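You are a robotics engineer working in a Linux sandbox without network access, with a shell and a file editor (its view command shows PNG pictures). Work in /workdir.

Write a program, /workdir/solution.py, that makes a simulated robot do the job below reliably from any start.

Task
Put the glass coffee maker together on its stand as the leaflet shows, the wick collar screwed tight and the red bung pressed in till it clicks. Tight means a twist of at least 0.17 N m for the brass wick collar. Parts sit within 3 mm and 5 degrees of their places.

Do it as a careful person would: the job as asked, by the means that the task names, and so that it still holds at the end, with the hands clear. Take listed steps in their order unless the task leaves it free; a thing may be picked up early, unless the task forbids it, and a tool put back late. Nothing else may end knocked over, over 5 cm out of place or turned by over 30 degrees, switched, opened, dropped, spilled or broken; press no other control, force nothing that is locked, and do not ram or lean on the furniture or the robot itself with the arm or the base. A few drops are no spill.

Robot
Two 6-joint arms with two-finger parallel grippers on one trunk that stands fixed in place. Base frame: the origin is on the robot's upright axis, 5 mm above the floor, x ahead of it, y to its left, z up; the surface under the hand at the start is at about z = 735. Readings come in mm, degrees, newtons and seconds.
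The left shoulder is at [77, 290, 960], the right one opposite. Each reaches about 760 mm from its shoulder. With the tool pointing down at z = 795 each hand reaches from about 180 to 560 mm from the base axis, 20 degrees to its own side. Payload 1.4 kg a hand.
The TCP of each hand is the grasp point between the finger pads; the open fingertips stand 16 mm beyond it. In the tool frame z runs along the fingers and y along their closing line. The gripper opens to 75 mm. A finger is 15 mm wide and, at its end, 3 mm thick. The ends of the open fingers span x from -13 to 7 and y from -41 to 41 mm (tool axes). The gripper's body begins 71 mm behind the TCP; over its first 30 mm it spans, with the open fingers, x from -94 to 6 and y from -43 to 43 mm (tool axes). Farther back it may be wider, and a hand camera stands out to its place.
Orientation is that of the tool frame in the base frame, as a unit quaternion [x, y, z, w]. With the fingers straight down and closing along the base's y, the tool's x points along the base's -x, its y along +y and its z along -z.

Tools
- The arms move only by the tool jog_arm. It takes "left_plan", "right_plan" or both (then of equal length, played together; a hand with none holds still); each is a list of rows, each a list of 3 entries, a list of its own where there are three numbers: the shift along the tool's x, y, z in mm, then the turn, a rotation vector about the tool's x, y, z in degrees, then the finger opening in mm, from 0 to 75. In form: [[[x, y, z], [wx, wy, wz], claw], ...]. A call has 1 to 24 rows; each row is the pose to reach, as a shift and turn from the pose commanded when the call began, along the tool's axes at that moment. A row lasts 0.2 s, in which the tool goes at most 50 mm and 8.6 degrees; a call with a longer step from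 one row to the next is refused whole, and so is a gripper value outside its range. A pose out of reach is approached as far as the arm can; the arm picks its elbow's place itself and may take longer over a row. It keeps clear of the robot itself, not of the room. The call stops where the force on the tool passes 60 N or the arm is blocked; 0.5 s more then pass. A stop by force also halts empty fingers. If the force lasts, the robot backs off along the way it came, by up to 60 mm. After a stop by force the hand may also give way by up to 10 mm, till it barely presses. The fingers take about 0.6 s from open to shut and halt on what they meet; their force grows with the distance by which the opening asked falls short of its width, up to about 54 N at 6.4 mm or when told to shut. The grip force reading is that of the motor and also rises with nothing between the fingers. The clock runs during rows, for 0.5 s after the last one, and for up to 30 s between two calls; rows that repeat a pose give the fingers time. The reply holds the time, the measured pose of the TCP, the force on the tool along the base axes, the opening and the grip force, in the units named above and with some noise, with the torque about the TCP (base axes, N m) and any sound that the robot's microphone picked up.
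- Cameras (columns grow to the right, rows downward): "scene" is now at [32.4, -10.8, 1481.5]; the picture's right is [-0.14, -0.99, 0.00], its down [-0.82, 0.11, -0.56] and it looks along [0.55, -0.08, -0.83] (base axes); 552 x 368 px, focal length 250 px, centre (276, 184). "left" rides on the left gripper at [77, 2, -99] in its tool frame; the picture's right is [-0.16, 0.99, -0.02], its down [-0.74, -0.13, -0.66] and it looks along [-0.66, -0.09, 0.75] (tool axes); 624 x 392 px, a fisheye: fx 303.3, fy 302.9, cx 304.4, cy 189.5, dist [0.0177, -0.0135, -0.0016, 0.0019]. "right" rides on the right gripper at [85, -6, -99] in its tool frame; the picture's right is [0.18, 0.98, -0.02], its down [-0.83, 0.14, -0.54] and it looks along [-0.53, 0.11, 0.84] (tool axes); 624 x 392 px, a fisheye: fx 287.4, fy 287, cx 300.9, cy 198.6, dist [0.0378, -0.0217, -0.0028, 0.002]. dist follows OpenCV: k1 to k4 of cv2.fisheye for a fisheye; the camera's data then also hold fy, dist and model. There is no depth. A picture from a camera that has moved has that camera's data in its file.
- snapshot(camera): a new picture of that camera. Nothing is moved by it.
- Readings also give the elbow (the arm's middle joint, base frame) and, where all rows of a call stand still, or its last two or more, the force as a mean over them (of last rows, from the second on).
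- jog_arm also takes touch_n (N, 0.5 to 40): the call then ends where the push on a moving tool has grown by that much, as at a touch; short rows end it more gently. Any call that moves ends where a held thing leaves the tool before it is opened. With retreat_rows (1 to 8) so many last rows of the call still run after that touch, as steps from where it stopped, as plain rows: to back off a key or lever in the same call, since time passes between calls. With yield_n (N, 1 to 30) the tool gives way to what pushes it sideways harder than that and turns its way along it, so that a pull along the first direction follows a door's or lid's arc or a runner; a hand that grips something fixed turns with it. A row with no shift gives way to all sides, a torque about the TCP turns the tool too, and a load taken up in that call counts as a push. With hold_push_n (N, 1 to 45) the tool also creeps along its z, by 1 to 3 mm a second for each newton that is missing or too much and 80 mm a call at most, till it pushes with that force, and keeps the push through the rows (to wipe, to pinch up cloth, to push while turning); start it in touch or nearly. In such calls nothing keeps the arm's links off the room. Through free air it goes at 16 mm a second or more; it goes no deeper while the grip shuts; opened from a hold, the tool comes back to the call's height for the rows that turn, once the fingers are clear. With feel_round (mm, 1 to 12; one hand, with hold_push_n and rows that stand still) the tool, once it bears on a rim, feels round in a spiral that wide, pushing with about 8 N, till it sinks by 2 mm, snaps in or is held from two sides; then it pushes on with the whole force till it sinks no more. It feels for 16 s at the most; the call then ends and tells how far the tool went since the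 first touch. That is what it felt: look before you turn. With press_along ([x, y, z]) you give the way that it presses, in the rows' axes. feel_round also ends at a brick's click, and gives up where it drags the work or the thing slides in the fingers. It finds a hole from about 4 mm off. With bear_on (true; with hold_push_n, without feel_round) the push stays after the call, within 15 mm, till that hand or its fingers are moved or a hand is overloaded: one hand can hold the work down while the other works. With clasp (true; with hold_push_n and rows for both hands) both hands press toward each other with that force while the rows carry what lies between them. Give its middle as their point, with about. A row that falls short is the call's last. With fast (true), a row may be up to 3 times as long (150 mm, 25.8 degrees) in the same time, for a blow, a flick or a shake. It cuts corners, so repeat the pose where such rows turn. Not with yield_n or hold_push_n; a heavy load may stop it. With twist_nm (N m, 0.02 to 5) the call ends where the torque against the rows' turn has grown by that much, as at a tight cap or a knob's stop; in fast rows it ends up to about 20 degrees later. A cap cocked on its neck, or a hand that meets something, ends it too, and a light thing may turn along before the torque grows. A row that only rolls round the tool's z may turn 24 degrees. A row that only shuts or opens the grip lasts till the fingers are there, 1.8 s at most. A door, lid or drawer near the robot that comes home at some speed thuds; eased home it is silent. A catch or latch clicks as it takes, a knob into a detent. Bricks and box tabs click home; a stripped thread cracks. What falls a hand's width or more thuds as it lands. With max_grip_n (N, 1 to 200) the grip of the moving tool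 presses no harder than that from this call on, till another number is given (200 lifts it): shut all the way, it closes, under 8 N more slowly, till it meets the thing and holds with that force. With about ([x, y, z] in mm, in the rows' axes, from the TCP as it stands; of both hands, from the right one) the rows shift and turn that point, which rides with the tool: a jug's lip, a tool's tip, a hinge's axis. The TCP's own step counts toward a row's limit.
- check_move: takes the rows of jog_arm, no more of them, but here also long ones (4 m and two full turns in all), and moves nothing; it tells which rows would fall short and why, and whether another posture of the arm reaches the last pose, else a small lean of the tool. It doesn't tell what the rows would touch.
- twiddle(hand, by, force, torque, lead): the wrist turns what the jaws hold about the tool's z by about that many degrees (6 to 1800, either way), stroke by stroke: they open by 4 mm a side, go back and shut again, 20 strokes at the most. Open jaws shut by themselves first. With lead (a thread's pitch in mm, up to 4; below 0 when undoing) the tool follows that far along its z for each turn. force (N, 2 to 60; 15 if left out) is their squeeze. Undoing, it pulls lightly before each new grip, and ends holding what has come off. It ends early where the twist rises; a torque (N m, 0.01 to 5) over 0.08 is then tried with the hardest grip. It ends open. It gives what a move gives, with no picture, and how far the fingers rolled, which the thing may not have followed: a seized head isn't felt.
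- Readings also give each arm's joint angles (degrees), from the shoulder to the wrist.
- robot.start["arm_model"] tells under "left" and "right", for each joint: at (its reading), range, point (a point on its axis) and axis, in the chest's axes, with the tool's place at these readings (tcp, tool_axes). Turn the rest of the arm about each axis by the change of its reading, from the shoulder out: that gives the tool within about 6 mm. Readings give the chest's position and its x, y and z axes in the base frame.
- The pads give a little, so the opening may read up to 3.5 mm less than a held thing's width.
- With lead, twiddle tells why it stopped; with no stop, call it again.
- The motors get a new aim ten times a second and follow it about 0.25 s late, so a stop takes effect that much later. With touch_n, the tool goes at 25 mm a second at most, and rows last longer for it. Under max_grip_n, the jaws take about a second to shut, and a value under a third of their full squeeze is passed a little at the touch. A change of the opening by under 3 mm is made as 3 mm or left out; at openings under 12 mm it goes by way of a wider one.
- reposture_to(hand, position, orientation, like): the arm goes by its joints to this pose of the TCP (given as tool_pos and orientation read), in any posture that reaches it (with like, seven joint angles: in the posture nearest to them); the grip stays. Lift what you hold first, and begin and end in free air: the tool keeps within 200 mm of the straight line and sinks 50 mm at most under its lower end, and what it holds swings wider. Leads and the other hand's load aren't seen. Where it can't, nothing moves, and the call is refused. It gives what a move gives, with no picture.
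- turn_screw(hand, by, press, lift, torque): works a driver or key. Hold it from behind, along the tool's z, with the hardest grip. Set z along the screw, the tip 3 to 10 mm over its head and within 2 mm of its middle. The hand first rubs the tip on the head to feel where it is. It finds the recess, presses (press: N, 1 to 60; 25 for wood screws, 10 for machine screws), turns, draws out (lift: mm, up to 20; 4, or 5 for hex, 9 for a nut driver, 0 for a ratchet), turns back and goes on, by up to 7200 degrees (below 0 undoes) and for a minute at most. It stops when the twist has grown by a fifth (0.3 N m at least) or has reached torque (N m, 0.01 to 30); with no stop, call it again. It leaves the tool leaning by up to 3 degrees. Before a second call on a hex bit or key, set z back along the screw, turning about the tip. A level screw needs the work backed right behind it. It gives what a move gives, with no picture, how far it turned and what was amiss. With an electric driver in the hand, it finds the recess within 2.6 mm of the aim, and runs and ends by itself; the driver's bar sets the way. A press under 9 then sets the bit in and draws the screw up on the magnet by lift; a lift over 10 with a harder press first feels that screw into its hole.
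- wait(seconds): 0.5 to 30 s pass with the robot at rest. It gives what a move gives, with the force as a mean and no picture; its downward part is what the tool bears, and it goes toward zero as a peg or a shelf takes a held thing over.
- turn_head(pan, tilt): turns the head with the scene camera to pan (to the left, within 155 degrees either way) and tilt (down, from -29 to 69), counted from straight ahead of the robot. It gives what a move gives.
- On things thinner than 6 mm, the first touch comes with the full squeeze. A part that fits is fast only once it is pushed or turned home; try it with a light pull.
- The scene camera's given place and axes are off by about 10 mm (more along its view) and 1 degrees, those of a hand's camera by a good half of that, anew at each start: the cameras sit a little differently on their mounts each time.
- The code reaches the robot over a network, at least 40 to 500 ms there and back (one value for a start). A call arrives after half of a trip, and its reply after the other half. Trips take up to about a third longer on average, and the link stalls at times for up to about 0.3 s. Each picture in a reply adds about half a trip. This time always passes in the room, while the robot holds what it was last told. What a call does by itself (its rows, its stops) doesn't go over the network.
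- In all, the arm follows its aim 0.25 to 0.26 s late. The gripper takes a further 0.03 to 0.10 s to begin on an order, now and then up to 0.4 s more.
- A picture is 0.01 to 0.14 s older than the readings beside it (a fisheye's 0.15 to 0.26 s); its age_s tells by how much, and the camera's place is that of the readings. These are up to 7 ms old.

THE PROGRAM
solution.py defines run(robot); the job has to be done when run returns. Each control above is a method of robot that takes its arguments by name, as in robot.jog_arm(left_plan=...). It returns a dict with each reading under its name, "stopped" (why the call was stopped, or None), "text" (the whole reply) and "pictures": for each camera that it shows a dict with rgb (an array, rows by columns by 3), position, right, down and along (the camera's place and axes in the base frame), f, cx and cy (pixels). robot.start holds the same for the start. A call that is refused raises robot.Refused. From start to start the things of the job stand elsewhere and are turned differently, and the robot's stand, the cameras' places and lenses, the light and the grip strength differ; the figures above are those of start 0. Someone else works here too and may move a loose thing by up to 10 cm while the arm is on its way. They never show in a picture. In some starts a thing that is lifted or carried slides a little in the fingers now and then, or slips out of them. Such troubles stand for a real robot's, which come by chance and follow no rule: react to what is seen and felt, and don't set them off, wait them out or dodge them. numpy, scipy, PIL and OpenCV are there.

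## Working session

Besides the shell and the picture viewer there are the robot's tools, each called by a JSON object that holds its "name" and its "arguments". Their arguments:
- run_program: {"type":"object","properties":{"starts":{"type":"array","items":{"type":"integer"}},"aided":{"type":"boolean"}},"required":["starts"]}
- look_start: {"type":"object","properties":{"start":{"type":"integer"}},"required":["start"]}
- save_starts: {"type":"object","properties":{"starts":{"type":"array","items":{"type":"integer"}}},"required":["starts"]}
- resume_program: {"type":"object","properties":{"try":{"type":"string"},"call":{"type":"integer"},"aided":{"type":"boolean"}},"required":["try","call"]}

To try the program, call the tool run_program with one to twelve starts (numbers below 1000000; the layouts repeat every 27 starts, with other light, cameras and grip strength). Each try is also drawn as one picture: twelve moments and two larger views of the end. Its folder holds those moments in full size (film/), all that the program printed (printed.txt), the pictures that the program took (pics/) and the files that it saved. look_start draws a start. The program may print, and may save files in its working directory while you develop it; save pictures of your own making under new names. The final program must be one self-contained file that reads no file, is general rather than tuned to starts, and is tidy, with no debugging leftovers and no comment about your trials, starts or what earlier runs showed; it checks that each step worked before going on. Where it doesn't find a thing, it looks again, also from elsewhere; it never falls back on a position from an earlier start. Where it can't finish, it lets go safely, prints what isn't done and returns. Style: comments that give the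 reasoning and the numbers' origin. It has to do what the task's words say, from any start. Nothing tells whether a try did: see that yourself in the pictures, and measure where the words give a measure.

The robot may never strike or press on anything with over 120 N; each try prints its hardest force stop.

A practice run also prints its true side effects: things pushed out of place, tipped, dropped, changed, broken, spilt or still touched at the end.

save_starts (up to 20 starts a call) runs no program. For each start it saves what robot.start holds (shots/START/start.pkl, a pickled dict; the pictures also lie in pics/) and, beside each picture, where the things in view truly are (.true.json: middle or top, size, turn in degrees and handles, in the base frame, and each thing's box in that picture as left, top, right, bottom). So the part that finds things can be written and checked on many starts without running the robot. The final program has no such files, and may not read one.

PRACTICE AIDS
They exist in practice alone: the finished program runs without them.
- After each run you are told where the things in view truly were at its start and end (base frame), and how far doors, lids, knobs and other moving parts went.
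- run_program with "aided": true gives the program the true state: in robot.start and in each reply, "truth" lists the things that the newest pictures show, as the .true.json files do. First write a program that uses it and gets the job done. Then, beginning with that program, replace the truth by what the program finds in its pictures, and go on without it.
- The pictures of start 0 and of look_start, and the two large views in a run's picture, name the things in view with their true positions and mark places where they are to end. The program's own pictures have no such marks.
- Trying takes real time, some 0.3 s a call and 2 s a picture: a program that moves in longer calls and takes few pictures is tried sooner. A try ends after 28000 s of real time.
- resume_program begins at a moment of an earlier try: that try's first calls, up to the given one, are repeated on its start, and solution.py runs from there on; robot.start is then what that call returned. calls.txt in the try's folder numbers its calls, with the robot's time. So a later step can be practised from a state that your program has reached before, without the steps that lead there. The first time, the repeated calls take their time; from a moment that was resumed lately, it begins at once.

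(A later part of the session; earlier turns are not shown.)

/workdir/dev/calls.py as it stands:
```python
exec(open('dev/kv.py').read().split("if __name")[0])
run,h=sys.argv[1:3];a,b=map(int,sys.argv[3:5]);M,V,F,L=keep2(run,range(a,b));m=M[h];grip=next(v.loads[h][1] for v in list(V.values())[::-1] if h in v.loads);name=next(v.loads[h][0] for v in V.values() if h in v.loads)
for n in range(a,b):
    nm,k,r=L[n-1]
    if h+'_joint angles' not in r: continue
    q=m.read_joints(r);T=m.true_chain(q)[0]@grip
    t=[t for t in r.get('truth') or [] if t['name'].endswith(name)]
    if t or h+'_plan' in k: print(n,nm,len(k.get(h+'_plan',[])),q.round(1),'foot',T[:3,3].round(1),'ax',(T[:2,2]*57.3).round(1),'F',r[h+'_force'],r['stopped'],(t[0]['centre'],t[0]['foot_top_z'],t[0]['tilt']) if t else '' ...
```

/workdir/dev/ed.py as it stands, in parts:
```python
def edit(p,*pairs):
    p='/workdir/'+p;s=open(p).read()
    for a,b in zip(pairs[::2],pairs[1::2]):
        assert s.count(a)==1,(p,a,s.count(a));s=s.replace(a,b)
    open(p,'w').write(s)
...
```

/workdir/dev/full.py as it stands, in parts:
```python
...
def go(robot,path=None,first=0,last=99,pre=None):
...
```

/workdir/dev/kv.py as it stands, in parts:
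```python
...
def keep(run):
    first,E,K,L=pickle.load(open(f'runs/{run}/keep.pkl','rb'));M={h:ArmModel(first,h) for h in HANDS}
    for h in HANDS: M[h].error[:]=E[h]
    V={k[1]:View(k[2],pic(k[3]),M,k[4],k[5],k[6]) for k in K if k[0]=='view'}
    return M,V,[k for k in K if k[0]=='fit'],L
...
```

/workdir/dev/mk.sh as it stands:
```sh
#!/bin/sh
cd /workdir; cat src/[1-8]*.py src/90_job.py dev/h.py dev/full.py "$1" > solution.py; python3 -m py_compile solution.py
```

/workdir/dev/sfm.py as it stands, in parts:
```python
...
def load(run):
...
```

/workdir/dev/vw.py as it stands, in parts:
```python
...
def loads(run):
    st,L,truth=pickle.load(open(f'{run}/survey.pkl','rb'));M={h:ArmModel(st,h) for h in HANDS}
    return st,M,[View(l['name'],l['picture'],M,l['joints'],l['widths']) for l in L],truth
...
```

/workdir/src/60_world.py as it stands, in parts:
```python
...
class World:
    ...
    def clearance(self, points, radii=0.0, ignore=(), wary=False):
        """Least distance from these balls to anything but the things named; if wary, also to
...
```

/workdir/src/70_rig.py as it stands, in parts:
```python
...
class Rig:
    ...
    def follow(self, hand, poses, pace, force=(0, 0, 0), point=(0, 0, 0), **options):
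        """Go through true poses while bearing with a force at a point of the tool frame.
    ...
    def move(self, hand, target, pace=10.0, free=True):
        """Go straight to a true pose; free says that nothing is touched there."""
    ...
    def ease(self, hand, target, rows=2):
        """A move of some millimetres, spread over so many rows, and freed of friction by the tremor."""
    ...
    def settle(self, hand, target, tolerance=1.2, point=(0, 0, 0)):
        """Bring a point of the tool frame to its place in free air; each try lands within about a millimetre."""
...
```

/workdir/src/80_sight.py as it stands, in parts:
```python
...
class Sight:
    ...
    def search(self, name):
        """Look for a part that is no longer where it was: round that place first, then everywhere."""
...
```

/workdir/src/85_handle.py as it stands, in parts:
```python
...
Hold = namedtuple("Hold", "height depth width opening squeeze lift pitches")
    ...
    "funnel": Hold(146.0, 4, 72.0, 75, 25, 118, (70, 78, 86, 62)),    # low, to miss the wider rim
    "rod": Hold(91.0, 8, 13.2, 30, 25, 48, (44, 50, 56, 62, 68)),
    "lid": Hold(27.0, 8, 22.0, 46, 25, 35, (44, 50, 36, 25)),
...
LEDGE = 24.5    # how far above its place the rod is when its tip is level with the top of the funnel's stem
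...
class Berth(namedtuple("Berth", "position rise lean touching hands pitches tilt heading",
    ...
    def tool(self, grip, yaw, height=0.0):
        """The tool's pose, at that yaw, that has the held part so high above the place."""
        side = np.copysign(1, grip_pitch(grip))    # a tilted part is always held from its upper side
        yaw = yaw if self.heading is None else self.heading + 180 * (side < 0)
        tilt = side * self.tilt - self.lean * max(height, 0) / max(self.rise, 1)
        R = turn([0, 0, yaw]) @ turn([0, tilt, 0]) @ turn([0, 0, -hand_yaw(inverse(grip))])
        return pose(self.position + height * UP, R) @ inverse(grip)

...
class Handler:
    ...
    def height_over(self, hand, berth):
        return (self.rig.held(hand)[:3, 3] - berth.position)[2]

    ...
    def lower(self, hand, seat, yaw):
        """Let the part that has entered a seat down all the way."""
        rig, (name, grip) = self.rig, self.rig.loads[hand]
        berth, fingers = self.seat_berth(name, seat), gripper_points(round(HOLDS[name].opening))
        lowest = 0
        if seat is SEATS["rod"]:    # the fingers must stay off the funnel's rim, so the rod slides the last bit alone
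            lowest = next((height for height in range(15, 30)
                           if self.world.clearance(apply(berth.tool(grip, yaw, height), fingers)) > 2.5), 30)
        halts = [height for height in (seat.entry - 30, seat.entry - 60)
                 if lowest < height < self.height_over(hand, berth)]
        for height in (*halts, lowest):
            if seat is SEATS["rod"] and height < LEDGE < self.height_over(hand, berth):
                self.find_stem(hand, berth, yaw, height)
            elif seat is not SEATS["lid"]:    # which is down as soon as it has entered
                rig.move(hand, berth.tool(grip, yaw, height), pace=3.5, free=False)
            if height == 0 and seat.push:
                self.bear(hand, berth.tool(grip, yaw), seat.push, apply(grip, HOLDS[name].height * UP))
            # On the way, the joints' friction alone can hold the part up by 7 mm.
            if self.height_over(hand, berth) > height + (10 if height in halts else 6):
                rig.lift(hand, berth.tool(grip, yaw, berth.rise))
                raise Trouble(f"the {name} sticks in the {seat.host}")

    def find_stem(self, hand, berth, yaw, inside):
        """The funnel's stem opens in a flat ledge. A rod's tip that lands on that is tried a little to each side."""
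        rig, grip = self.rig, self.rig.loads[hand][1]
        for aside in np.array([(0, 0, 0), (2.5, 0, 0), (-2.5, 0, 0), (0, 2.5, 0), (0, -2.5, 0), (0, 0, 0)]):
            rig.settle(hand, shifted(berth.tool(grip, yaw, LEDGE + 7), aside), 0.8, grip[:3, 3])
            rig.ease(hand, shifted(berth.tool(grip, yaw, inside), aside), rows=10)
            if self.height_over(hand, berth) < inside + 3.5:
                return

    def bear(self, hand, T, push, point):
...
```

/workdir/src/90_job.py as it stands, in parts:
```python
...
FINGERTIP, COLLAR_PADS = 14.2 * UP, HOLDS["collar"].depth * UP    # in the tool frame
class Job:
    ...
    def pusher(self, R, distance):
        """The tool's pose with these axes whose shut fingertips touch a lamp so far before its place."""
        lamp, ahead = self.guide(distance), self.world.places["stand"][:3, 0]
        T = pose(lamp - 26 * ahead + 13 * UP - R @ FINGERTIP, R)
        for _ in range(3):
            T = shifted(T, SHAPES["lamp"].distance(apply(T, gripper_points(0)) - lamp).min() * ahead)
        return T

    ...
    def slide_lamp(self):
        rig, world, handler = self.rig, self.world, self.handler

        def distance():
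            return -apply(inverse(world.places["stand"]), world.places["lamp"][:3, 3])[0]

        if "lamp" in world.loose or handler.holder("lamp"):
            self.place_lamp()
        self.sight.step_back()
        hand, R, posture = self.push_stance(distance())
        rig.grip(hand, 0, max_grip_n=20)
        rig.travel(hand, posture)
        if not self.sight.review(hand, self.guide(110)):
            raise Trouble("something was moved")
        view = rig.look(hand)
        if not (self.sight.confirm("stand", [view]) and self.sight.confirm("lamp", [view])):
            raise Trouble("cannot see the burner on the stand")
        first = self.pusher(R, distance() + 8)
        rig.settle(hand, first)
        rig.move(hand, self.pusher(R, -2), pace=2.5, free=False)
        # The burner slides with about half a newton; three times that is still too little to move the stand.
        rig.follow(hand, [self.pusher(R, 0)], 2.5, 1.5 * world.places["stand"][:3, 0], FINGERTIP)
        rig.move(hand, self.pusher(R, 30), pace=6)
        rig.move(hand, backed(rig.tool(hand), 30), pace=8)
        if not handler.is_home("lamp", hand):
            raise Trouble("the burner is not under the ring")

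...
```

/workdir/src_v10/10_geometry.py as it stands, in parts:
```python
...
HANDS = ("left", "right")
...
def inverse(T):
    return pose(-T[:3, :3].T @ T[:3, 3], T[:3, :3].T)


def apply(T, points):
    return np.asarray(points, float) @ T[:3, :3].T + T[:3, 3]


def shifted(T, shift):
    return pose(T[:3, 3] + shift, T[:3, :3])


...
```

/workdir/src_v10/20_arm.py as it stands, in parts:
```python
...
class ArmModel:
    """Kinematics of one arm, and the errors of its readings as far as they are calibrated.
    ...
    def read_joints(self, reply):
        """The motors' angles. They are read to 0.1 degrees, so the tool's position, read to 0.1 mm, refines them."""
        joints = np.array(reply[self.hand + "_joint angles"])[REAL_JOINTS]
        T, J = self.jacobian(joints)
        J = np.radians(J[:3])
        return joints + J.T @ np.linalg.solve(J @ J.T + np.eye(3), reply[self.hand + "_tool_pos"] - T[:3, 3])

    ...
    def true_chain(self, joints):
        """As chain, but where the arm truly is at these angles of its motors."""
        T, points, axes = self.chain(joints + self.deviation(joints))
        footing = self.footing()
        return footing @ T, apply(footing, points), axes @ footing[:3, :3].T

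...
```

```bash
cd /workdir; awk '/mark step1/,/mark step2/' runs/051_start100/dbg.txt | cut -c1-200 | tail -60; cat src/80_sight.py | sed -n 200,415p
```

```text
     fit lamp     [280] d [ 0.6  0.  -0.7] rot [-0.2 -1.8  0. ] share 0.75 n 290
   grip None [380.2 -22.6 788.9] lean 1.3 | true [379.0, -25.0] foot 792.0 tilt 1
280 526s >review left [380.  -20.  731.3]
     fit lid      [282, 284] d [-0.5  0.   0.1] rot [ 0.  0. -0.] share 0.75 n 310
     fit lid      [282, 284] d [-0.6  0.   0.1] rot [ 0.  0. -0.] share 0.75 n 309
     fit stand    [282, 284] d [-0.7  0.6  0.3] rot [0.  0.  0.2] share 0.82 n 484
     fit stand    [282, 284] d [-0.7  0.6  0.3] rot [0.  0.  0.2] share 0.82 n 484
284 529s >set_down left [380.  -20.  731.3] -45.0114557726273
286 534s >release left
     fit lamp     [291] d [-0.7 -0.1  1.3] rot [0. 0. 0.] share 0.75 n 283
     fit lamp     [291] d [-0.7 -0.1  1.4] rot [0. 0. 0.] share 0.72 n 283
292 547s >pick lamp Plan(score=25.42653804625351, hand='left', pitch=50)
294 555s >review left [373.9 -15.3 771.8]
     fit lid      [296, 298] d [ 0.6 -1.2  0.8] rot [0. 0. 0.] share 0.72 n 312
     fit lid      [296, 298] d [ 0.7 -1.2  0.8] rot [0. 0. 0.] share 0.71 n 312
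     fit stand    [296, 298] d [ 0.4 -0.8  0.8] rot [-0.   0.   0.2] share 0.68 n 727
     fit stand    [296, 298] d [ 0.4 -0.9  0.8] rot [-0.   0.   0.2] share 0.69 n 727
298 557s >close_on left lamp -45.13563400658336
     fit lamp     [300] d [ 1.4 -0.5  0.1] rot [-0. -0.  0.] share 0.74 n 263
     fit lamp     [300] d [ 1.6 -0.7 -0. ] rot [-0. -0.  0.] share 0.74 n 263
     fit lamp     [303] d [0.5 0.7 0.1] rot [ 0. -0.  0.] share 0.69 n 306
     fit lamp     [303] d [0.5 0.7 0.1] rot [ 0. -0.  0.] share 0.68 n 307
   closed True 29.0 | true [379.0, -21.0] foot 731.0 tilt 0 rel 4.0 | true [379.0, -21.0] foot 761.0 tilt 0
     lift F 0.0 [-0.9  0.6 -3.2] z 773 ang 0.4
     lift F 0.6 [-1.3  1.6 -3.8] z 773 ang 0.6
     lift F 1.4 [-1.6  1.7 -3.9] z 773 ang 0.8
     lift F 2.2 [-0.6  2.6 -3.4] z 774 ang 0.8
     lift F 2.9 [ 0.4 -1.1 -0.2] z 777 ang 0.3
     lift F 2.9 [ 1.  -1.1  0.1] z 797 ang 0.4
     lift F 2.9 [ 0.2 -0.   0.5] z 807 ang 0.3
313 578s >measure_grip left
     fit lamp     [315] d [ 0.  -0.  -0.9] rot [-0.1 -0.2  0.1] share 0.66 n 300
     fit lamp     [315] d [ 0.2  0.  -1.4] rot [-0.1 -0.6  0.1] share 0.68 n 299
   grip None [380.  -18.9 762.8] lean 0.5 | true [378.0, -21.0] foot 765.0 tilt 0
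315 579s >bring left [ 488.7 -112.4  745.3]
316 586s >measure_grip left
     fit lamp     [318] d [-0.  -0.  -0.1] rot [ 0.1  0.  -0.1] share 0.70 n 302
     fit lamp     [318] d [-0.  -0.  -0.1] rot [ 0.1  0.  -0.1] share 0.70 n 300
   grip None [ 446.1 -101.8  779.6] lean 0.8 | true [443.0, -106.0] foot 782.0 tilt 1
318 587s >review left [ 488.7 -112.4  739.3]
     fit lid      [320, 322] d [2.3 0.1 0.2] rot [-0. -0.  0.] share 0.68 n 207
     fit lid      [320, 322] d [2.4 0.1 0.2] rot [-0. -0.  0.] share 0.68 n 207
     fit stand    [324] d [-0.5  2.1  2.7] rot [ 0. -0. -0.] share 0.89 n 332
     fit stand    [324] d [-0.5  2.1  2.8] rot [ 0. -0. -0.] share 0.89 n 335
324 592s >set_down left [ 488.2 -110.2  748.1] -13.896639138167238
327 599s >release left
335 626s >review left [ 430.2 -110.7  742.1]
     fit lid      [337, 339] d [ 0.1  0.4 -0.3] rot [-0. -0. -0.] share 0.70 n 407
     fit lid      [337, 339] d [ 0.1  0.4 -0.3] rot [-0. -0. -0.] share 0.70 n 407
     fit stand    [341] d [-1.  -0.2 -1.5] rot [ 0.  0. -0.] share 0.73 n 682
     fit stand    [341] d [-1.  -0.2 -1.5] rot [ 0.  0. -0.] share 0.72 n 679
     fit lamp     [341] d [-1.  -0.2 -1.8] rot [-0.3 -1.1 -0. ] share 0.67 n 253
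     fit lamp     [341] d [-1.4 -0.1 -1.6] rot [-0.3 -1.  -0. ] share 0.66 n 257
350 653s >is_home lamp left
     fit ^stand   [352] d [ 0.3 -1.   0. ] rot [0. 0. 0.] share 0.79 n 627
     fit ^stand   [352] d [ 0.3 -1.   0. ] rot [0. 0. 0.] share 0.79 n 630
     fit ^stand   [352] d [ 0.5 -0.2 -0.1] rot [0. 0. 0.] share 0.81 n 631
     fit lamp     [352] d [-1.1 -0.1 -1.2] rot [-0.  -0.8 -0. ] share 0.69 n 226
   home True | true [535.0, -114.0] foot 745.0 tilt 0
== mark step2 call 352
            world.places[name] = pose([*T[:2, 3], world.table + RACK_FOOT.get(name, 0)], T[:3, :3])
        return change

    # ---- keeping track

    def viewpoints(self, hand, points, count, pitches, distances, through):
        """Postures in which the hand's camera sees the points, and from sides that together tell their depth."""
        rig, model, centre = self.rig, self.rig.models[hand], points[0]
        other, radial, found = OTHER[hand], bearing(centre - model.base), []
        for yaw, pitch in list(product(range(-75, 76, 15), pitches)) + self.random.uniform(-1, 1, 2) * [7, 4]:
            R = hand_axes(radial + yaw, pitch)
            for distance in distances:
                eye = centre - distance * R @ CLEAR_SIGHT
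                joints = rig.solve(hand, pose(eye - R @ model.camera()[:3, 3], R), slack=5)
                if (joints is None or joints[2] < BENT_ELBOW
                        or rig.clearance(hand, joints, OPEN, wary=True) < MARGIN + 8):
                    continue
                lines = np.linspace(points, np.broadcast_to(eye, np.shape(points)), 30)[3:].reshape(-1, 3)
                if (rig.arm_gap(other, lines[len(lines) // 4:], 0.0) > 8
                        and self.world.clearance(lines, 0.0, ("table", *through)) > 8):
                    across = np.eye(3) - np.outer(R @ CLEAR_SIGHT, R @ CLEAR_SIGHT)
                    found.append((joints, (across + 0.02 * np.eye(3)) / distance ** 2))
                    break

        def blur(chosen):
            return np.trace(np.linalg.inv(sum(found[n][1] for n in chosen)))

        chosen = list(min(combinations(range(len(found)), min(count, len(found), 2)), key=blur)) if found else []
        while len(chosen) < min(count, len(found)):
            chosen.append(min(set(range(len(found))) - set(chosen), key=lambda n: blur(chosen + [n])))
        return [found[n][0] for n in chosen]

    def watch(self, hand, points, count=2, pitches=(25, 40, 55, 68), distances=(190, 225, 265, 320), through=()):
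        """Views of some points by a hand, aimed at the first of them if the hand is empty."""
        if hand in self.rig.loads:
            return [self.rig.look(hand)]
        if self.rig.opening[hand] != OPEN:
            self.rig.grip(hand, OPEN)
        views = []
        for stretch in (1.0, 1.0, 1.5):    # a posture that the robot refuses is not chosen again
            postures = self.viewpoints(hand, points, count, pitches, stretch * np.array(distances), through)
            postures.sort(key=lambda joints: np.abs(joints - self.rig.motors[hand])[:3].sum())
            views += [view for joints in postures for view in self.visit(hand, joints)]
            if len(views) >= 2:
                break
        return views

    def refit(self, name, views):
        """Fit a part near where it is believed to be."""
        T = self.world.places[name]
        tilt = 3.0 if lean(T) > 5 else 0.0 if name in self.world.loose or name == "stand" else 1.0
        spread = [max(1.5, tilt), tilt, tilt, 1.0 * (name == "stand")]
        return preferred([self.fit(name, T, [aside, aside, *spread], views) for aside in (2.5, 6)])

    def confirm(self, name, views):
        """Whether the views show the part about where it is believed to be; if so its place is refined."""
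        fit = self.refit(name, views)
        if is_good(fit):
            self.world.places[name] = fit.T
        return is_good(fit)

    def watcher(self, point):
        """The empty hand that is nearest to a point."""
        return min(HANDS, key=lambda hand: (hand in self.rig.loads, np.linalg.norm(point - self.rig.models[hand].base)))

    def check(self, name, hand=None):
        """Make sure of a part's place in new views. False if it had moved."""
        was = self.world.places[name]
        hand = hand or self.watcher(was[:3, 3])
        views = self.watch(hand, [middle(name, was)], through=(name, "funnel", "globe", "tube"))
        if not self.confirm(name, views):
            askew = self.fit(name, was, [6, 6, 4, 8, 8, 0], views)
            if was[2, 3] > self.world.table + 8 and is_good(askew) and askew.share > SURE_SHARE:
                self.world.places[name] = askew.T
            else:
                self.search(name)
        return apart(was, self.world.places[name])[0] < 10

    def review(self, hand, point, but=None):
        """Before a hand goes down to a point, check what may have been moved into its way. False if anything had."""
        rig, world, posture, opening = self.rig, self.world, self.rig.motors[hand], self.rig.opening[hand]
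        near = [name for name in sorted(world.loose - {but}) if point[2] - 60 < world.table + SHAPES[name].height
                and np.linalg.norm((world.places[name][:3, 3] - point)[:2]) < STRAY + SHAPES[name].radius + HAND_ROOM]
        views = [rig.look(hand), rig.look(OTHER[hand])] if near else []
        for name in near:
            # What is out of both cameras' sight is worth a look of its own only if it is tall enough to be upset.
            fit = self.refit(name, views)
            doubtful = not is_good(fit) and (fit.count >= ENOUGH_EDGES or SHAPES[name].height > 60)
            if doubtful and not self.check(name, OTHER[hand]):
                return False
        self.rest(OTHER[hand])
        if rig.opening[hand] != opening:    # a search may have needed this hand's camera too
            rig.grip(hand, opening)
        if np.abs(rig.motors[hand] - posture).max() > 2:
            rig.travel(hand, posture)
        return True

    def refresh(self):
        """Step back and check everything that someone may have moved."""
        self.step_back()
        views = [self.rig.look(hand) for hand in HANDS]
        for name in sorted(self.world.loose | {"stand"} & set(self.world.places)):
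            if not is_good(self.refit(name, views)):
                self.check(name)
                self.step_back()

    def search(self, name):
        """Look for a part that is no longer where it was: round that place first, then everywhere."""
        world, shape, was = self.world, SHAPES[name], self.world.places[name]
        last = np.r_[was[:2, 3], world.table]
        # Until it is found, all the room where it may be is kept clear of.
        world.fixtures.append((cylinder(STRAY + shape.radius, shape.height), pose(last)))
        try:
            for hand in HANDS:
                self.rise(hand, world.table + shape.height + 60)
            self.rest(OTHER[self.watcher(last)])
            views = self.watch(self.watcher(last), [last + 140 * UP], 4, (5, 15, 25), (200, 260), tuple(world.places))
        finally:
            world.fixtures.pop()
        world.loose |= {name} - {"stand"}
        for area in ((last[:2] - 170, last[:2] + 170), TABLE_AREA):
            views += self.tour() if area is TABLE_AREA else []
            fit = self.pick_out(name, views, area)
            if fit.share < 0.6 and RESTS[name]:    # a part on its head has many of its edges where an upright one would
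                fit = max(fit, self.find_fallen(name, views), key=merit)
            if is_good(fit) and fit.share > SURE_SHARE:
                break
        world.places[name] = was
        if not is_good(fit):
            raise Trouble(f"cannot find the {name} again")
        carried = {part for part in world.places
                   if name == "stand" and part not in world.loose and not world.in_rack(part)}
        for part in carried | {name}:
            world.places[part] = fit.T @ inverse(was) @ world.places[part]

    def pick_out(self, name, views, area):
        """The best fit of a part that stands somewhere in an area of the table."""
        world, fits = self.world, [Fit(BASE, 0.0, 0)]
        yaws = bearing(world.places[name][:3, 0]) + (np.arange(-45, 46, 15) if name == "stand" else np.zeros(1))
        for score, place in EdgeMaps(views, *area).peaks(name, [world.table], 5) if views and name in MARKS else ():
            others = [other for other in world.loose - {name} if apart(world.places[other], pose(place))[0] < 25]
            if score > 0.2 and not others:
                near = nearest_views(views, middle(name, pose(place)), 6)
                spread = [2, 2, 1.5, 0, 0, 6 * (name == "stand")]
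                fits += [self.fit(name, spun(pose(place), yaw), spread, near) for yaw in yaws]
        return max(fits, key=merit)

    def find_fallen(self, name, views):
        """The best fit of a part, in any way that it can lie, where something unknown covers the table."""
        world, fits = self.world, [Fit(BASE, 0.0, 0)]
        gaps = ndimage.label(~world.top)[0]
        area = world.top | (np.bincount(gaps.ravel())[gaps] < (100 / PLOT) ** 2)    # so small a gap may be the part
        covered = area & (cover(views, world.table, world.top, world.obstacles([name])) > 0.6)
        patches, count = ndimage.label(ndimage.binary_opening(covered, np.ones((2, 2))))
        for patch in sorted((PLOTS[patches == n + 1] for n in range(count)), key=len)[:-4:-1]:
            spot = patch.mean(0) + world.table * UP
            if len(patch) > 12 and max(fits, key=merit).share < SURE_SHARE:
                world.places[name] = resting(name, spot, RESTS[name][0])
                near = self.watch(self.watcher(spot), [spot + 15 * UP], 3, (10, 25, 40, 55), through=(name,))
                near += nearest_views(views, spot, 4 - len(near))
                for tilt in RESTS[name]:
                    # The spread, in the part's own axes, is wide only along the table.
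                    level, lies = 2 + 7 * np.abs(heading(tilt)), 0 < tilt < 180
                    spread = [level[0], 9, level[1], 7 * lies, 2 * lies, 0]
                    fits += [self.fit(name, resting(name, spot, tilt, yaw), spread, near)
                             for yaw in range(0, 360, 20 if lies else 360)]
                world.places[name] = max(fits, key=merit).T
                fits.append(self.refit(name, near))
        return max(fits, key=merit)

    def rise(self, hand, height):
        """Lift a hand that is lower than this, drawing it in as far as its reach asks."""
        rig, T = self.rig, self.rig.tool(hand)
        back = unit((rig.models[hand].base - T[:3, 3]) * [1, 1, 0])
        targets = [shifted(T, (height - T[2, 3]) * UP + behind * back) for behind in (0, 30, 60, 100)]
        target = next((target for target in targets if rig.solve(hand, target, rig.motors[hand]) is not None), None)
        if T[2, 3] < height and target is not None:
            rig.move(hand, target, pace=15)

    def measure_grip(self, hand):
        """Measure the held part in the hand's own picture: it can slide along the pads and swivel between them."""
        (name, grip), view, pads = self.rig.loads[hand], self.rig.look(hand), np.array([0.0, 0.0, 5.0])

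        def fit(start, spread=(4, 0.4, 4, 0.5, 7, 0)):
            sighting = self.sighting(view, name, view.hands[hand])
            return fit_shape(SHAPES[name], start, spread, [sighting], apply(inverse(start), pads))

        best = preferred([fit(grip, (1, 0.4, 1, 0.4, 1, 0)), fit(grip)])
        if best.share < SURE_SHARE + 0.05:    # it may have slid as far as its top
            slid = [shifted(grip, -slide * view.hands[hand][2, :3])
                    for slide in np.arange(0, SHAPES[name].height - apply(inverse(grip), pads)[2] + 8, 8)]
            starts = [moved(T, [0, 0, 0, 0, swivel, 0], apply(inverse(T), pads))
                      for T in slid for swivel in (-14, 0, 14)]
            best = preferred([best, *(other for other in map(fit, starts) if other.share > SURE_SHARE)])
        if is_good(best):
            self.rig.loads[hand] = name, best.T

    def relate(self, name, start, spread, seat, views, pivot):
        """Fit a part in views that also show the mouth of its seat, which they are first lined up on.

        What is wrong with a camera's pose moves both parts alike in its picture, and drops out.
        """
        mouth, place, anchored = Upper(SHAPES[seat.host], seat.mouth), self.world.places[seat.host], []
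        for view in views:
            sighting, ray = [self.sighting(view, seat.host)], unit(apply(place, mouth.height / 2 * UP) - view.T[:3, 3])
            # The wide search counts only across the view, since one picture says little of depth.
            shift = (fit_shape(mouth, place, [6, 6, 6, 0, 0, 0], sighting).T - place)[:3, 3]
            starts = place, shifted(place, shift - shift @ ray * ray)
            anchor = preferred([fit_shape(mouth, T, [3, 3, 3, 0, 0, 0], sighting) for T in starts])
            if is_good(anchor):
                anchored.append((anchor.share * anchor.count, self.sighting(view, name, anchor.T @ inverse(place))))
        sightings = [sighting for _, sighting in sorted(anchored, key=lambda entry: entry[0])]
        fit = fit_shape(SHAPES[name], start, spread, sightings, pivot)
        if fit.share < SURE_SHARE:    # the view that shows least of the mouth may be lined up wrongly
            fit = preferred([fit, fit_shape(SHAPES[name], start, spread, sightings[1:], pivot)])
        return fit
```

```bash
cd /workdir; cat > dev/t53.py <<'E'
exec(open('dev/kv.py').read().split("if __name")[0])
import re,glob
for run in sorted(sum([glob.glob('runs/'+a+'*') for a in sys.argv[1:]],[])):
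    try: txt=open(run+'/dbg.txt').read()
    except: continue
    m=re.search(r'(\d+) \d+s >is_home lamp (\w+)',txt)
    if not m: continue
    e,h=int(m[1]),m[2]
    first,E,K,L=pickle.load(open(run+'/keep.pkl','rb'));M=ArmModel(first,h);M.error[:]=E[h]
    d=pickle.load(open(run+'/state_step2.pkl','rb'));S=d['places']['stand']
    print(run,h)
    tt={}
    for n in range(e-30,e+2):
        nm,k,r=L[n-1]
        for t in r.get('truth') or []: tt[t['name'].split()[-1]]=t
        if n<e-4 or h+'_joint angles' not in r: continue
        T=M.true_chain(M.read_joints(r))[0]
        a=np.radians(tt['stand']['yaw']+90);u=np.array([np.cos(a),np.sin(a)]);c=np.array(tt['stand']['centre'][:2])+12.1*u
        b=np.array(tt['burner']['centre'][:2])-c
        print('  ',n,nm,len(k.get(h+'_plan',[])),'tip',apply(inverse(S)@T,FINGERTIP).round(1),'F',r[h+'_force'],'burner %.1f %.1f'%(b@u,b@[-u[1],u[0]]),tt['burner']['tilt'],tt['burner']['yaw'],'stand',tt['stand']['centre'][:2],tt['stand']['yaw'])
E
python3 dev/t53.py 051_start10 049_start38 046_start48 050_start85 050_start88
```

```text
runs/046_start48 left
   292 jog_arm 9 tip [-84.7   0.9  25.5] F [-1.6, 2.4, 1.6] burner -50.6 -0.7 0 -148.0 stand [481.0, -75.0] -100.0
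   293 jog_arm 24 tip [-28.9   1.9  24.8] F [-1.3, 1.2, 1.0] burner -1.9 -0.2 0 -159.0 stand [481.0, -75.0] -100.0
   294 jog_arm 7 tip [-26.4   1.2  27.8] F [-2.2, 2.6, -0.6] burner 0.1 0.1 0 -159.0 stand [481.0, -75.0] -100.0
   295 jog_arm 8 tip [-60.    0.5  25.3] F [1.4, -1.5, -0.7] burner 0.1 0.1 0 -159.0 stand [481.0, -75.0] -100.0
   296 jog_arm 4 tip [-81.7  -0.1  44.9] F [2.6, -2.3, -2.2] burner 0.1 0.1 0 -159.0 stand [481.0, -75.0] -100.0
   297 wait 0 tip [-81.7  -0.1  44.7] F [1.7, 0.2, -1.2] burner 0.1 0.1 0 -159.0 stand [481.0, -75.0] -100.0
runs/049_start38 left
   405 jog_arm 24 tip [-32.7  -1.4  25. ] F [-2.2, 0.7, 0.7] burner -9.0 0.5 0 98.0 stand [492.0, 55.0] -80.0
   406 jog_arm 1 tip [-29.3  -2.1  25.7] F [-2.0, 0.4, 1.4] burner -5.8 0.9 0 98.0 stand [492.0, 55.0] -80.0
   407 jog_arm 4 tip [-25.8  -2.3  28.5] F [0.9, -2.7, -1.2] burner -1.9 0.2 0 98.0 stand [492.0, 55.0] -80.0
   408 jog_arm 7 tip [-58.8   0.   25. ] F [1.9, -2.1, -2.8] burner -1.9 0.2 0 98.0 stand [492.0, 55.0] -80.0
   409 jog_arm 4 tip [-80.6  -1.1  44.4] F [4.1, -4.9, -4.6] burner -1.9 0.2 0 98.0 stand [492.0, 55.0] -80.0
   410 wait 0 tip [-80.5  -0.9  44.1] F [0.4, -0.8, -1.4] burner -1.9 0.2 0 98.0 stand [492.0, 55.0] -80.0
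runs/050_start85 right
   350 jog_arm 9 tip [-85.8  -0.2  27.6] F [-1.0, -0.7, 1.1] burner -50.7 0.5 0 -159.0 stand [480.0, -8.0] -58.0
   351 jog_arm 24 tip [-28.6  -1.2  23.6] F [-0.8, -1.2, 1.1] burner -2.1 0.8 0 -163.0 stand [480.0, -8.0] -58.0
   352 jog_arm 6 tip [-25.1   0.2  29.4] F [0.1, 0.3, -1.5] burner 1.5 1.0 0 -163.0 stand [480.0, -8.0] -58.0
   353 jog_arm 7 tip [-58.4   0.2  25.5] F [1.3, 1.4, -2.3] burner 1.5 1.0 0 -163.0 stand [480.0, -8.0] -58.0
   354 jog_arm 4 tip [-80.9   0.   45. ] F [3.3, 2.6, -3.9] burner 1.5 1.0 0 -163.0 stand [480.0, -8.0] -58.0
   355 wait 0 tip [-81.1  -0.2  44.6] F [1.0, -0.7, -1.8] burner 1.5 1.0 0 -163.0 stand [480.0, -8.0] -58.0
runs/050_start88 right
   285 jog_arm 9 tip [-86.9   0.2  27. ] F [0.1, 1.1, 3.4] burner -52.9 0.0 0 158.0 stand [498.0, -82.0] -59.0
   286 jog_arm 24 tip [-33.    1.7  20.9] F [-2.1, -1.1, 0.8] burner -6.3 -0.0 0 151.0 stand [498.0, -82.0] -59.0
   287 jog_arm 6 tip [-28.9   3.2  26.3] F [0.1, -0.3, 0.7] burner -1.8 -0.3 0 152.0 stand [498.0, -82.0] -59.0
   288 jog_arm 7 tip [-59.8   0.1  25.9] F [0.6, 0.9, -1.4] burner -1.8 -0.3 0 152.0 stand [498.0, -82.0] -59.0
   289 jog_arm 4 tip [-81.8  -0.2  45.3] F [-0.1, 0.2, -1.4] burner -1.8 -0.3 0 152.0 stand [498.0, -82.0] -59.0
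   290 wait 0 tip [-82.   -0.4  45.8] F [1.3, 0.5, -1.3] burner -1.8 -0.3 0 152.0 stand [498.0, -82.0] -59.0
runs/051_start100 left
   346 jog_arm 24 tip [-35.6  -5.1  23.9] F [-9.4, 11.3, 3.3] burner -12.1 1.0 0 -152.0 stand [526.0, -115.0] -90.0
   347 jog_arm 1 tip [-32.8  -4.5  24.6] F [-9.4, 11.2, 1.5] burner -9.1 1.0 0 -152.0 stand [526.0, -115.0] -90.0
   348 jog_arm 5 tip [-27.9  -1.4  26.4] F [1.7, -4.5, -0.6] burner -3.1 1.0 0 -152.0 stand [526.0, -115.0] -90.0
   349 jog_arm 7 tip [-58.4   0.3  26.2] F [2.8, -4.9, -1.1] burner -3.1 1.0 0 -152.0 stand [526.0, -115.0] -90.0
   350 jog_arm 4 tip [-79.3   1.   44.7] F [2.8, -1.9, -1.0] burner -3.1 1.0 0 -152.0 stand [526.0, -115.0] -90.0
   351 wait 0 tip [-79.3   1.   44.5] F [1.7, -1.4, -0.6] burner -3.1 1.0 0 -152.0 stand [526.0, -115.0] -90.0
runs/051_start101 right
   348 jog_arm 24 tip [-31.4  -0.1  24.4] F [-2.9, -1.0, 1.9] burner -4.3 0.8 0 123.0 stand [473.0, -106.0] -56.0
   349 jog_arm 1 tip [-29.5   0.   25.2] F [-0.8, -1.2, 1.3] burner -2.9 1.1 0 123.0 stand [473.0, -106.0] -56.0
   350 jog_arm 5 tip [-26.3  -0.7  27.3] F [-0.6, -0.3, -0.4] burner 0.7 1.0 0 122.0 stand [473.0, -106.0] -56.0
   351 jog_arm 7 tip [-58.6  -0.5  26. ] F [1.2, 2.1, -3.1] burner 0.7 1.0 0 122.0 stand [473.0, -106.0] -56.0
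   352 jog_arm 4 tip [-80.   -1.3  46.6] F [1.0, 0.9, -2.1] burner 0.7 1.0 0 122.0 stand [473.0, -106.0] -56.0
   353 wait 0 tip [-79.9  -1.3  46.5] F [0.0, 0.9, -0.8] burner 0.7 1.0 0 122.0 stand [473.0, -106.0] -56.0
runs/051_start102 left
   422 jog_arm 9 tip [-84.2  -0.3  26.6] F [-0.8, 1.2, 0.8] burner -49.9 1.5 0 -153.0 stand [481.0, -75.0] -100.0
   423 jog_arm 23 tip [-28.    2.7  25.1] F [-2.2, 2.2, 1.3] burner -2.9 -0.4 0 -159.0 stand [481.0, -75.0] -100.0
   424 jog_arm 6 tip [-24.9   2.7  29. ] F [-0.7, -0.2, -1.1] burner 0.1 0.1 0 -158.0 stand [481.0, -75.0] -100.0
   425 jog_arm 7 tip [-59.2   0.2  26.3] F [1.1, -1.4, -1.7] burner 0.1 0.1 0 -158.0 stand [481.0, -75.0] -100.0
   426 jog_arm 4 tip [-81.7   1.2  44.7] F [4.9, -4.2, -4.0] burner 0.1 0.1 0 -158.0 stand [481.0, -75.0] -100.0
   427 wait 0 tip [-81.7   1.7  44. ] F [1.0, -0.8, -1.7] burner 0.1 0.1 0 -158.0 stand [481.0, -75.0] -100.0
runs/051_start103 left
   327 jog_arm 9 tip [-83.5   1.   25.4] F [-1.2, -0.2, 3.7] burner -49.7 -0.7 0 -149.0 stand [492.0, -29.0] -108.0
   328 jog_arm 23 tip [-28.    2.7  25.6] F [-2.3, 1.7, 0.5] burner -1.4 -0.7 0 -137.0 stand [492.0, -29.0] -108.0
   329 jog_arm 6 tip [-26.    3.6  27.7] F [-0.3, -0.8, -0.6] burner -0.1 -1.4 0 -137.0 stand [492.0, -29.0] -108.0
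   330 jog_arm 7 tip [-58.1   3.8  25.6] F [4.7, -3.8, -3.9] burner -0.1 -1.4 0 -137.0 stand [492.0, -29.0] -108.0
   331 jog_arm 4 tip [-80.4   3.3  44.5] F [2.3, -1.3, -5.4] burner -0.1 -1.4 0 -137.0 stand [492.0, -29.0] -108.0
   332 wait 0 tip [-80.3   3.4  44.2] F [0.8, 0.1, -2.0] burner -0.1 -1.4 0 -137.0 stand [492.0, -29.0] -108.0
runs/051_start104 left
   321 jog_arm 24 tip [-30.8  -0.9  26.4] F [0.4, -0.7, 0.1] burner -3.1 0.5 0 145.0 stand [479.0, -61.0] -93.0
   322 jog_arm 1 tip [-29.1  -0.3  26.5] F [-2.2, 2.7, 0.4] burner -1.1 0.6 0 145.0 stand [479.0, -61.0] -93.0
   323 jog_arm 4 tip [-26.9  -1.4  27.1] F [-2.1, 2.9, 0.2] burner -0.1 0.6 0 145.0 stand [479.0, -61.0] -93.0
   324 jog_arm 7 tip [-59.5   0.5  23.9] F [1.3, -2.4, -1.8] burner -0.1 0.6 0 145.0 stand [479.0, -61.0] -93.0
   325 jog_arm 4 tip [-82.3  -0.3  43. ] F [2.7, -3.5, -2.8] burner -0.1 0.6 0 145.0 stand [479.0, -61.0] -93.0
   326 wait 0 tip [-82.2  -0.1  42.7] F [1.1, -1.6, -1.0] burner -0.1 0.6 0 145.0 stand [479.0, -61.0] -93.0
```

```bash
cd /workdir; cp -r src src_v11; cat dev/x21.py dev/x17.py dev/mk.sh; python3 - <<'E'
exec(open('dev/ed.py').read())
edit('src/90_job.py','''        first = self.pusher(R, distance() + 8)
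        rig.settle(hand, first)
        rig.move(hand, self.pusher(R, -2), pace=2.5, free=False)
        # The burner slides with about half a newton; three times that is still too little to move the stand.
        rig.follow(hand, [self.pusher(R, 0)], 2.5, 1.5 * world.places["stand"][:3, 0], FINGERTIP)
''','''        rig.settle(hand, self.pusher(R, distance() + 8))
        rig.move(hand, self.pusher(R, -2), pace=2.5, free=False)
        # The burner weighs 3 N, so it slides with 2 at most. Till it meets the guide's end,
        # each newton more takes the soft arm some 3 mm on.
        for force in (1.5, 2.5, 3.5):
            ahead, before = world.places["stand"][:3, 0], apply(rig.tool(hand), FINGERTIP)
            rig.follow(hand, [self.pusher(R, 0)], 2.5, force * ahead, FINGERTIP)
            if force > 2 and (apply(rig.tool(hand), FINGERTIP) - before) @ ahead < 1:
                break
''')
edit('src/85_handle.py','''            lowest = next((height for height in range(15, 30)
                           if self.world.clearance(apply(berth.tool(grip, yaw, height), fingers)) > 2.5), 30)
''','''            lowest = next((height for height in range(30, 4, -1)
                           if self.world.clearance(apply(berth.tool(grip, yaw, height), fingers)) < 4), 4)
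''','''    def find_stem(self, hand, berth, yaw, inside):
        """The funnel's stem opens in a flat ledge. A rod's tip that lands on that is tried a little to each side."""
        rig, grip = self.rig, self.rig.loads[hand][1]
''','''    def find_stem(self, hand, berth, yaw, lowest):
        """The funnel's stem opens in a flat ledge. A rod's tip that lands on that is tried a little to each side."""
        rig, grip, inside = self.rig, self.rig.loads[hand][1], max(lowest, LEDGE - 9.5)
''','''            if self.height_over(hand, berth) < inside + 3.5:
                return
''','''            if self.height_over(hand, berth) < inside + 3.5:
                return rig.ease(hand, shifted(berth.tool(grip, yaw, lowest), aside), rows=6)
''','''"rod": Hold(91.0, 8, 13.2, 30, 25, 48,''','''"rod": Hold(91.0, 8, 13.2, 30, 25, 48,''')
E
grep -n "span\[hand\] + 16" src/*.py; grep -h "pick rod" runs/05*/dbg.txt runs/049*/dbg.txt | sed 's/.*pitch=//' | sort | uniq -c; grep "mark step[17]" runs/051_start10[02]/dbg.txt runs/050_start8[58]/dbg.txt runs/049_start38/dbg.txt
```

```text
def run(robot): go(robot,'/workdir/runs/046_start47/state_trouble2.pkl',1,99)
def run(robot): go(robot)
#!/bin/sh
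cd /workdir; cat src/[1-8]*.py src/90_job.py dev/h.py dev/full.py "$1" > solution.py; python3 -m py_compile solution.py
src/85_handle.py:242:        rig.grip(hand, np.clip(rig.span[hand] + 16, HOLDS[name].opening, OPEN))
     25 44)
      2 50)
      1 62)
runs/051_start100/dbg.txt:== mark step1 call 274
runs/051_start100/dbg.txt:== mark step7 call 554
runs/051_start102/dbg.txt:== mark step1 call 358
runs/051_start102/dbg.txt:== mark step7 call 630
runs/050_start85/dbg.txt:== mark step1 call 286
runs/050_start85/dbg.txt:== mark step7 call 559
runs/050_start88/dbg.txt:== mark step1 call 222
runs/050_start88/dbg.txt:== mark step7 call 482
runs/049_start38/dbg.txt:== mark step1 call 338
runs/049_start38/dbg.txt:== mark step7 call 601
```

```bash
cd /workdir; cat > dev/x22.py <<'E'
def run(robot):
    import glob
    opts=[(f'/workdir/runs/{r}/state_step{k}.pkl',k) for r in ('051_start100','051_start102','050_start85','050_start88','049_start38') for k in (1,7)]
    def d(o):
        r=pickle.load(open(o[0],'rb'))['reply'];return sum(np.abs(np.subtract(r[h+'_joint angles'],robot.start[h+'_joint angles'])).sum() for h in HANDS)
    p,k=min(opts,key=d);go(robot,p,k+1,k+1)
E
sh dev/mk.sh dev/x22.py
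```

```text
(no output)
```

{"name": "resume_program", "arguments": {"try": "051_start100", "call": 274, "aided": true}}

```text
start 100: the program ran to its end; ended at 665 s after 82 calls; force stops 0; side effects: none; picture: runs/052_start100/film.png
truly, at the start (base frame, mm): coffee maker stand middle [526.0, -115.0, 776.0], turned -90.0 degrees; copper spirit burner middle [414.0, 59.0, 750.0], turned -89.0 degrees; glass globe middle [555.0, 271.0, 793.0], turned -107.0 degrees; glass funnel middle [542.0, -330.0, 842.0], turned -92.0 degrees; blue filter rod middle [546.0, -240.0, 797.0], turned -92.0 degrees; black funnel lid middle [352.0, -165.0, 748.0], turned -68.0 degrees; brass wick collar middle [360.0, 200.0, 742.0], turned -69.0 degrees; red rubber bung middle [550.0, 150.0, 744.0], turned -90.0 degrees
truly, at the end (base frame, mm): coffee maker stand middle [526.0, -115.0, 776.0], turned -90.0 degrees; copper spirit burner middle [539.0, -114.0, 764.0], turned -152.0 degrees; glass globe middle [555.0, 271.0, 793.0], turned -107.0 degrees; glass funnel middle [542.0, -330.0, 842.0], turned -92.0 degrees; blue filter rod middle [546.0, -240.0, 797.0], turned -92.0 degrees; black funnel lid middle [352.0, -165.0, 748.0], turned -68.0 degrees; brass wick collar middle [539.0, -114.0, 786.0], turned -148.0 degrees; red rubber bung middle [550.0, 150.0, 744.0], turned -90.0 degrees
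```

{"name": "resume_program", "arguments": {"try": "051_start102", "call": 630, "aided": true}}

```text
start 102: the program ran to its end; ended at 2133 s after 638 calls; force stops 0; side effects: balloon filter broken; picture: runs/053_start102/film.png
truly, at the start (base frame, mm): coffee maker stand middle [481.0, -75.0, 789.0], turned -100.0 degrees; copper spirit burner middle [358.0, 67.0, 763.0], turned -77.0 degrees; glass globe middle [537.0, 182.0, 806.0], turned -104.0 degrees; glass funnel middle [468.0, -300.0, 855.0], turned -94.0 degrees; blue filter rod middle [475.0, -211.0, 810.0], turned -94.0 degrees; black funnel lid middle [281.0, -61.0, 761.0], turned -95.0 degrees; brass wick collar middle [468.0, 94.0, 755.0], turned -78.0 degrees; red rubber bung middle [302.0, 285.0, 757.0], turned -57.0 degrees
truly, at the end (base frame, mm): coffee maker stand middle [481.0, -75.0, 789.0], turned -100.0 degrees; copper spirit burner middle [493.0, -77.0, 777.0], turned -158.0 degrees; glass globe middle [483.0, -98.0, 857.0], turned 134.0 degrees; glass funnel middle [437.0, -191.0, 813.0], turned 29.0 degrees; black funnel lid middle [281.0, -61.0, 761.0], turned -95.0 degrees; brass wick collar middle [493.0, -77.0, 799.0], turned -122.0 degrees; red rubber bung middle [458.0, -148.0, 833.0], turned 95.0 degrees
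Putting the filter rod into the funnel: the rod does not sit right
Putting the filter rod into the funnel: cannot find the rod again
Putting the filter rod into the funnel: cannot find the rod again
Putting the filter rod into the funnel: cannot find the rod again
Putting the filter rod into the funnel: cannot find the rod again
```

{"name": "resume_program", "arguments": {"try": "050_start85", "call": 286, "aided": true}}

```text
start 85: the program ran to its end; ended at 625 s after 72 calls; force stops 0; side effects: none; picture: runs/054_start85/film.png
truly, at the start (base frame, mm): coffee maker stand middle [480.0, -8.0, 780.0], turned -58.0 degrees; copper spirit burner middle [454.0, 107.0, 754.0], turned -67.0 degrees; glass globe middle [517.0, 309.0, 798.0], turned -75.0 degrees; glass funnel middle [562.0, -292.0, 846.0], turned -88.0 degrees; blue filter rod middle [560.0, -202.0, 801.0], turned -88.0 degrees; black funnel lid middle [452.0, -258.0, 753.0], turned -101.0 degrees; brass wick collar middle [358.0, 131.0, 746.0], turned -67.0 degrees; red rubber bung middle [529.0, 179.0, 749.0], turned -65.0 degrees
truly, at the end (base frame, mm): coffee maker stand middle [480.0, -8.0, 780.0], turned -58.0 degrees; copper spirit burner middle [491.0, 0.0, 768.0], turned -163.0 degrees; glass globe middle [517.0, 309.0, 798.0], turned -75.0 degrees; glass funnel middle [562.0, -292.0, 846.0], turned -88.0 degrees; blue filter rod middle [560.0, -202.0, 801.0], turned -88.0 degrees; black funnel lid middle [452.0, -258.0, 753.0], turned -101.0 degrees; brass wick collar middle [491.0, 0.0, 790.0], turned -174.0 degrees; red rubber bung middle [529.0, 179.0, 749.0], turned -65.0 degrees
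```

```bash
cd /workdir; grep -v "fit " runs/053_start102/dbg.txt | sed -n 1,50p | cut -c1-220; python3 dev/calls.py 053_start102 right 36 56 | cut -c1-250
```

```text
630 1060s >assemble rod
630 1060s >fetch rod [495.5 -73.5 938.9]
631 1066s >pick rod Plan(score=34.0, hand='right', pitch=44)
633 1072s >review right [ 474.4 -211.2  851.5]
633 1072s >close_on right rod 12.108994861366103
   closed True 12.8 | true [475.0, -212.0] foot 761.0 tilt 1
     lift F 0.0 [-0.2 -0.7 -2.5] z 853 ang 0.3
     lift F 0.5 [ 1.  -0.7  0.1] z 873 ang 0.1
     lift F 0.5 [ 0.9  0.1 -1.1] z 892 ang 0.4
     lift F 0.7 [2.3 0.4 0.8] z 900 ang 0.4
645 1088s >measure_grip right
   grip None [ 479.5 -209.7  803.9] lean 0.6 | true [477.0, -211.0] foot 810.0 tilt 1
647 1089s >insert right Seat(host='funnel', height=86.5, entry=105.5, mouth=140.0, push=0, lean=22)
647 1089s >bring right [495.5 -73.5 938.9]
648 1095s >measure_grip right
   grip None [ 447.3  -98.8 1089.3] lean 22.1 | true [426.0, -108.0] foot 1091.0 tilt 23
651 1098s >measure_grip right
   grip None [ 495.6  -74.4 1061.6] lean 21.8 | true [475.0, -83.0] foot 1063.0 tilt 22
653 1099s >review right [495.5 -73.5 938.9]
653 1099s >enter right Seat(host='funnel', height=86.5, entry=105.5, mouth=140.0, push=0, lean=22) 27.492488993157036
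654 1101s >line_up right Seat(host='funnel', height=86.5, entry=105.5, mouth=140.0, push=0, lean=22) 27.492488993157036
654 1101s >watch left
   ease in rod [-0.1 -0.2 -0.2] | true [483.0, -89.0] foot 1030.0 tilt 17
679 1141s >lower right Seat(host='funnel', height=86.5, entry=105.5, mouth=140.0, push=0, lean=22) 27.492488993157036
682 1146s >release right
   ! 684 {'heard': 'thud, thud'}
   ! 685 {'heard': 'crash, thud'}
685 1151s >is_home rod right
687 1152s >watch left
693 1165s >watch right
   home False | true [-8142.0, -12960.0] foot -60064.0 tilt 150
TROUBLE 700 Trouble('the rod does not sit right') assemble < <lambda>
      truth stand  [481.0, -75.0, 789.0] yaw -100.0 tilt 0 [744.0, 834.0]
      truth burner  [493.0, -77.0, 777.0] yaw -158.0 tilt 0 [758.0, 796.0]
      truth globe  [483.0, -98.0, 857.0] yaw 134.0 tilt 112 [777.0, 936.0]
      truth funnel  [437.0, -191.0, 813.0] yaw 29.0 tilt 112 [735.0, 891.0]
      truth lid  [281.0, -61.0, 761.0] yaw -95.0 tilt 0 [744.0, 779.0]
      truth collar  [493.0, -77.0, 799.0] yaw -122.0 tilt 0 [788.0, 810.0]
      truth bung  [458.0, -148.0, 833.0] yaw 95.0 tilt 112 [804.0, 863.0]
== mark trouble1 call 700
   time 1174.8
700 1175s >recover the rod does not sit right
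700 1175s >refresh
706 1186s >assemble rod
706 1186s >check rod right
706 1186s >watch right
713 1202s >search rod
713 1202s >watch right 4 (5, 15, 25) (200, 260) ('stand', 'lid', 'tube', 'socket', 'lamp', 'globe', 'bung', 'funnel', 'rod')
725 1217s >watch left 3 (10, 25, 40, 55)
734 1234s >watch right 3 (10, 25, 40, 55)Traceback (most recent call last):
  File "/workdir/dev/calls.py", line 2, in <module>
    run,h=sys.argv[1:3];a,b=map(int,sys.argv[3:5]);M,V,F,L=keep2(run,range(a,b));m=M[h];grip=next(v.loads[h][1] for v in list(V.values())[::-1] if h in v.loads);name=next(v.loads[h][0] for v in V.values() if h in v.loads)
                                                                                             ~~~~^^^^^^^^^^^^^^^^^^^^^^^^^^^^^^^^^^^^^^^^^^^^^^^^^^^^^^^^^^^^^^^
StopIteration
```

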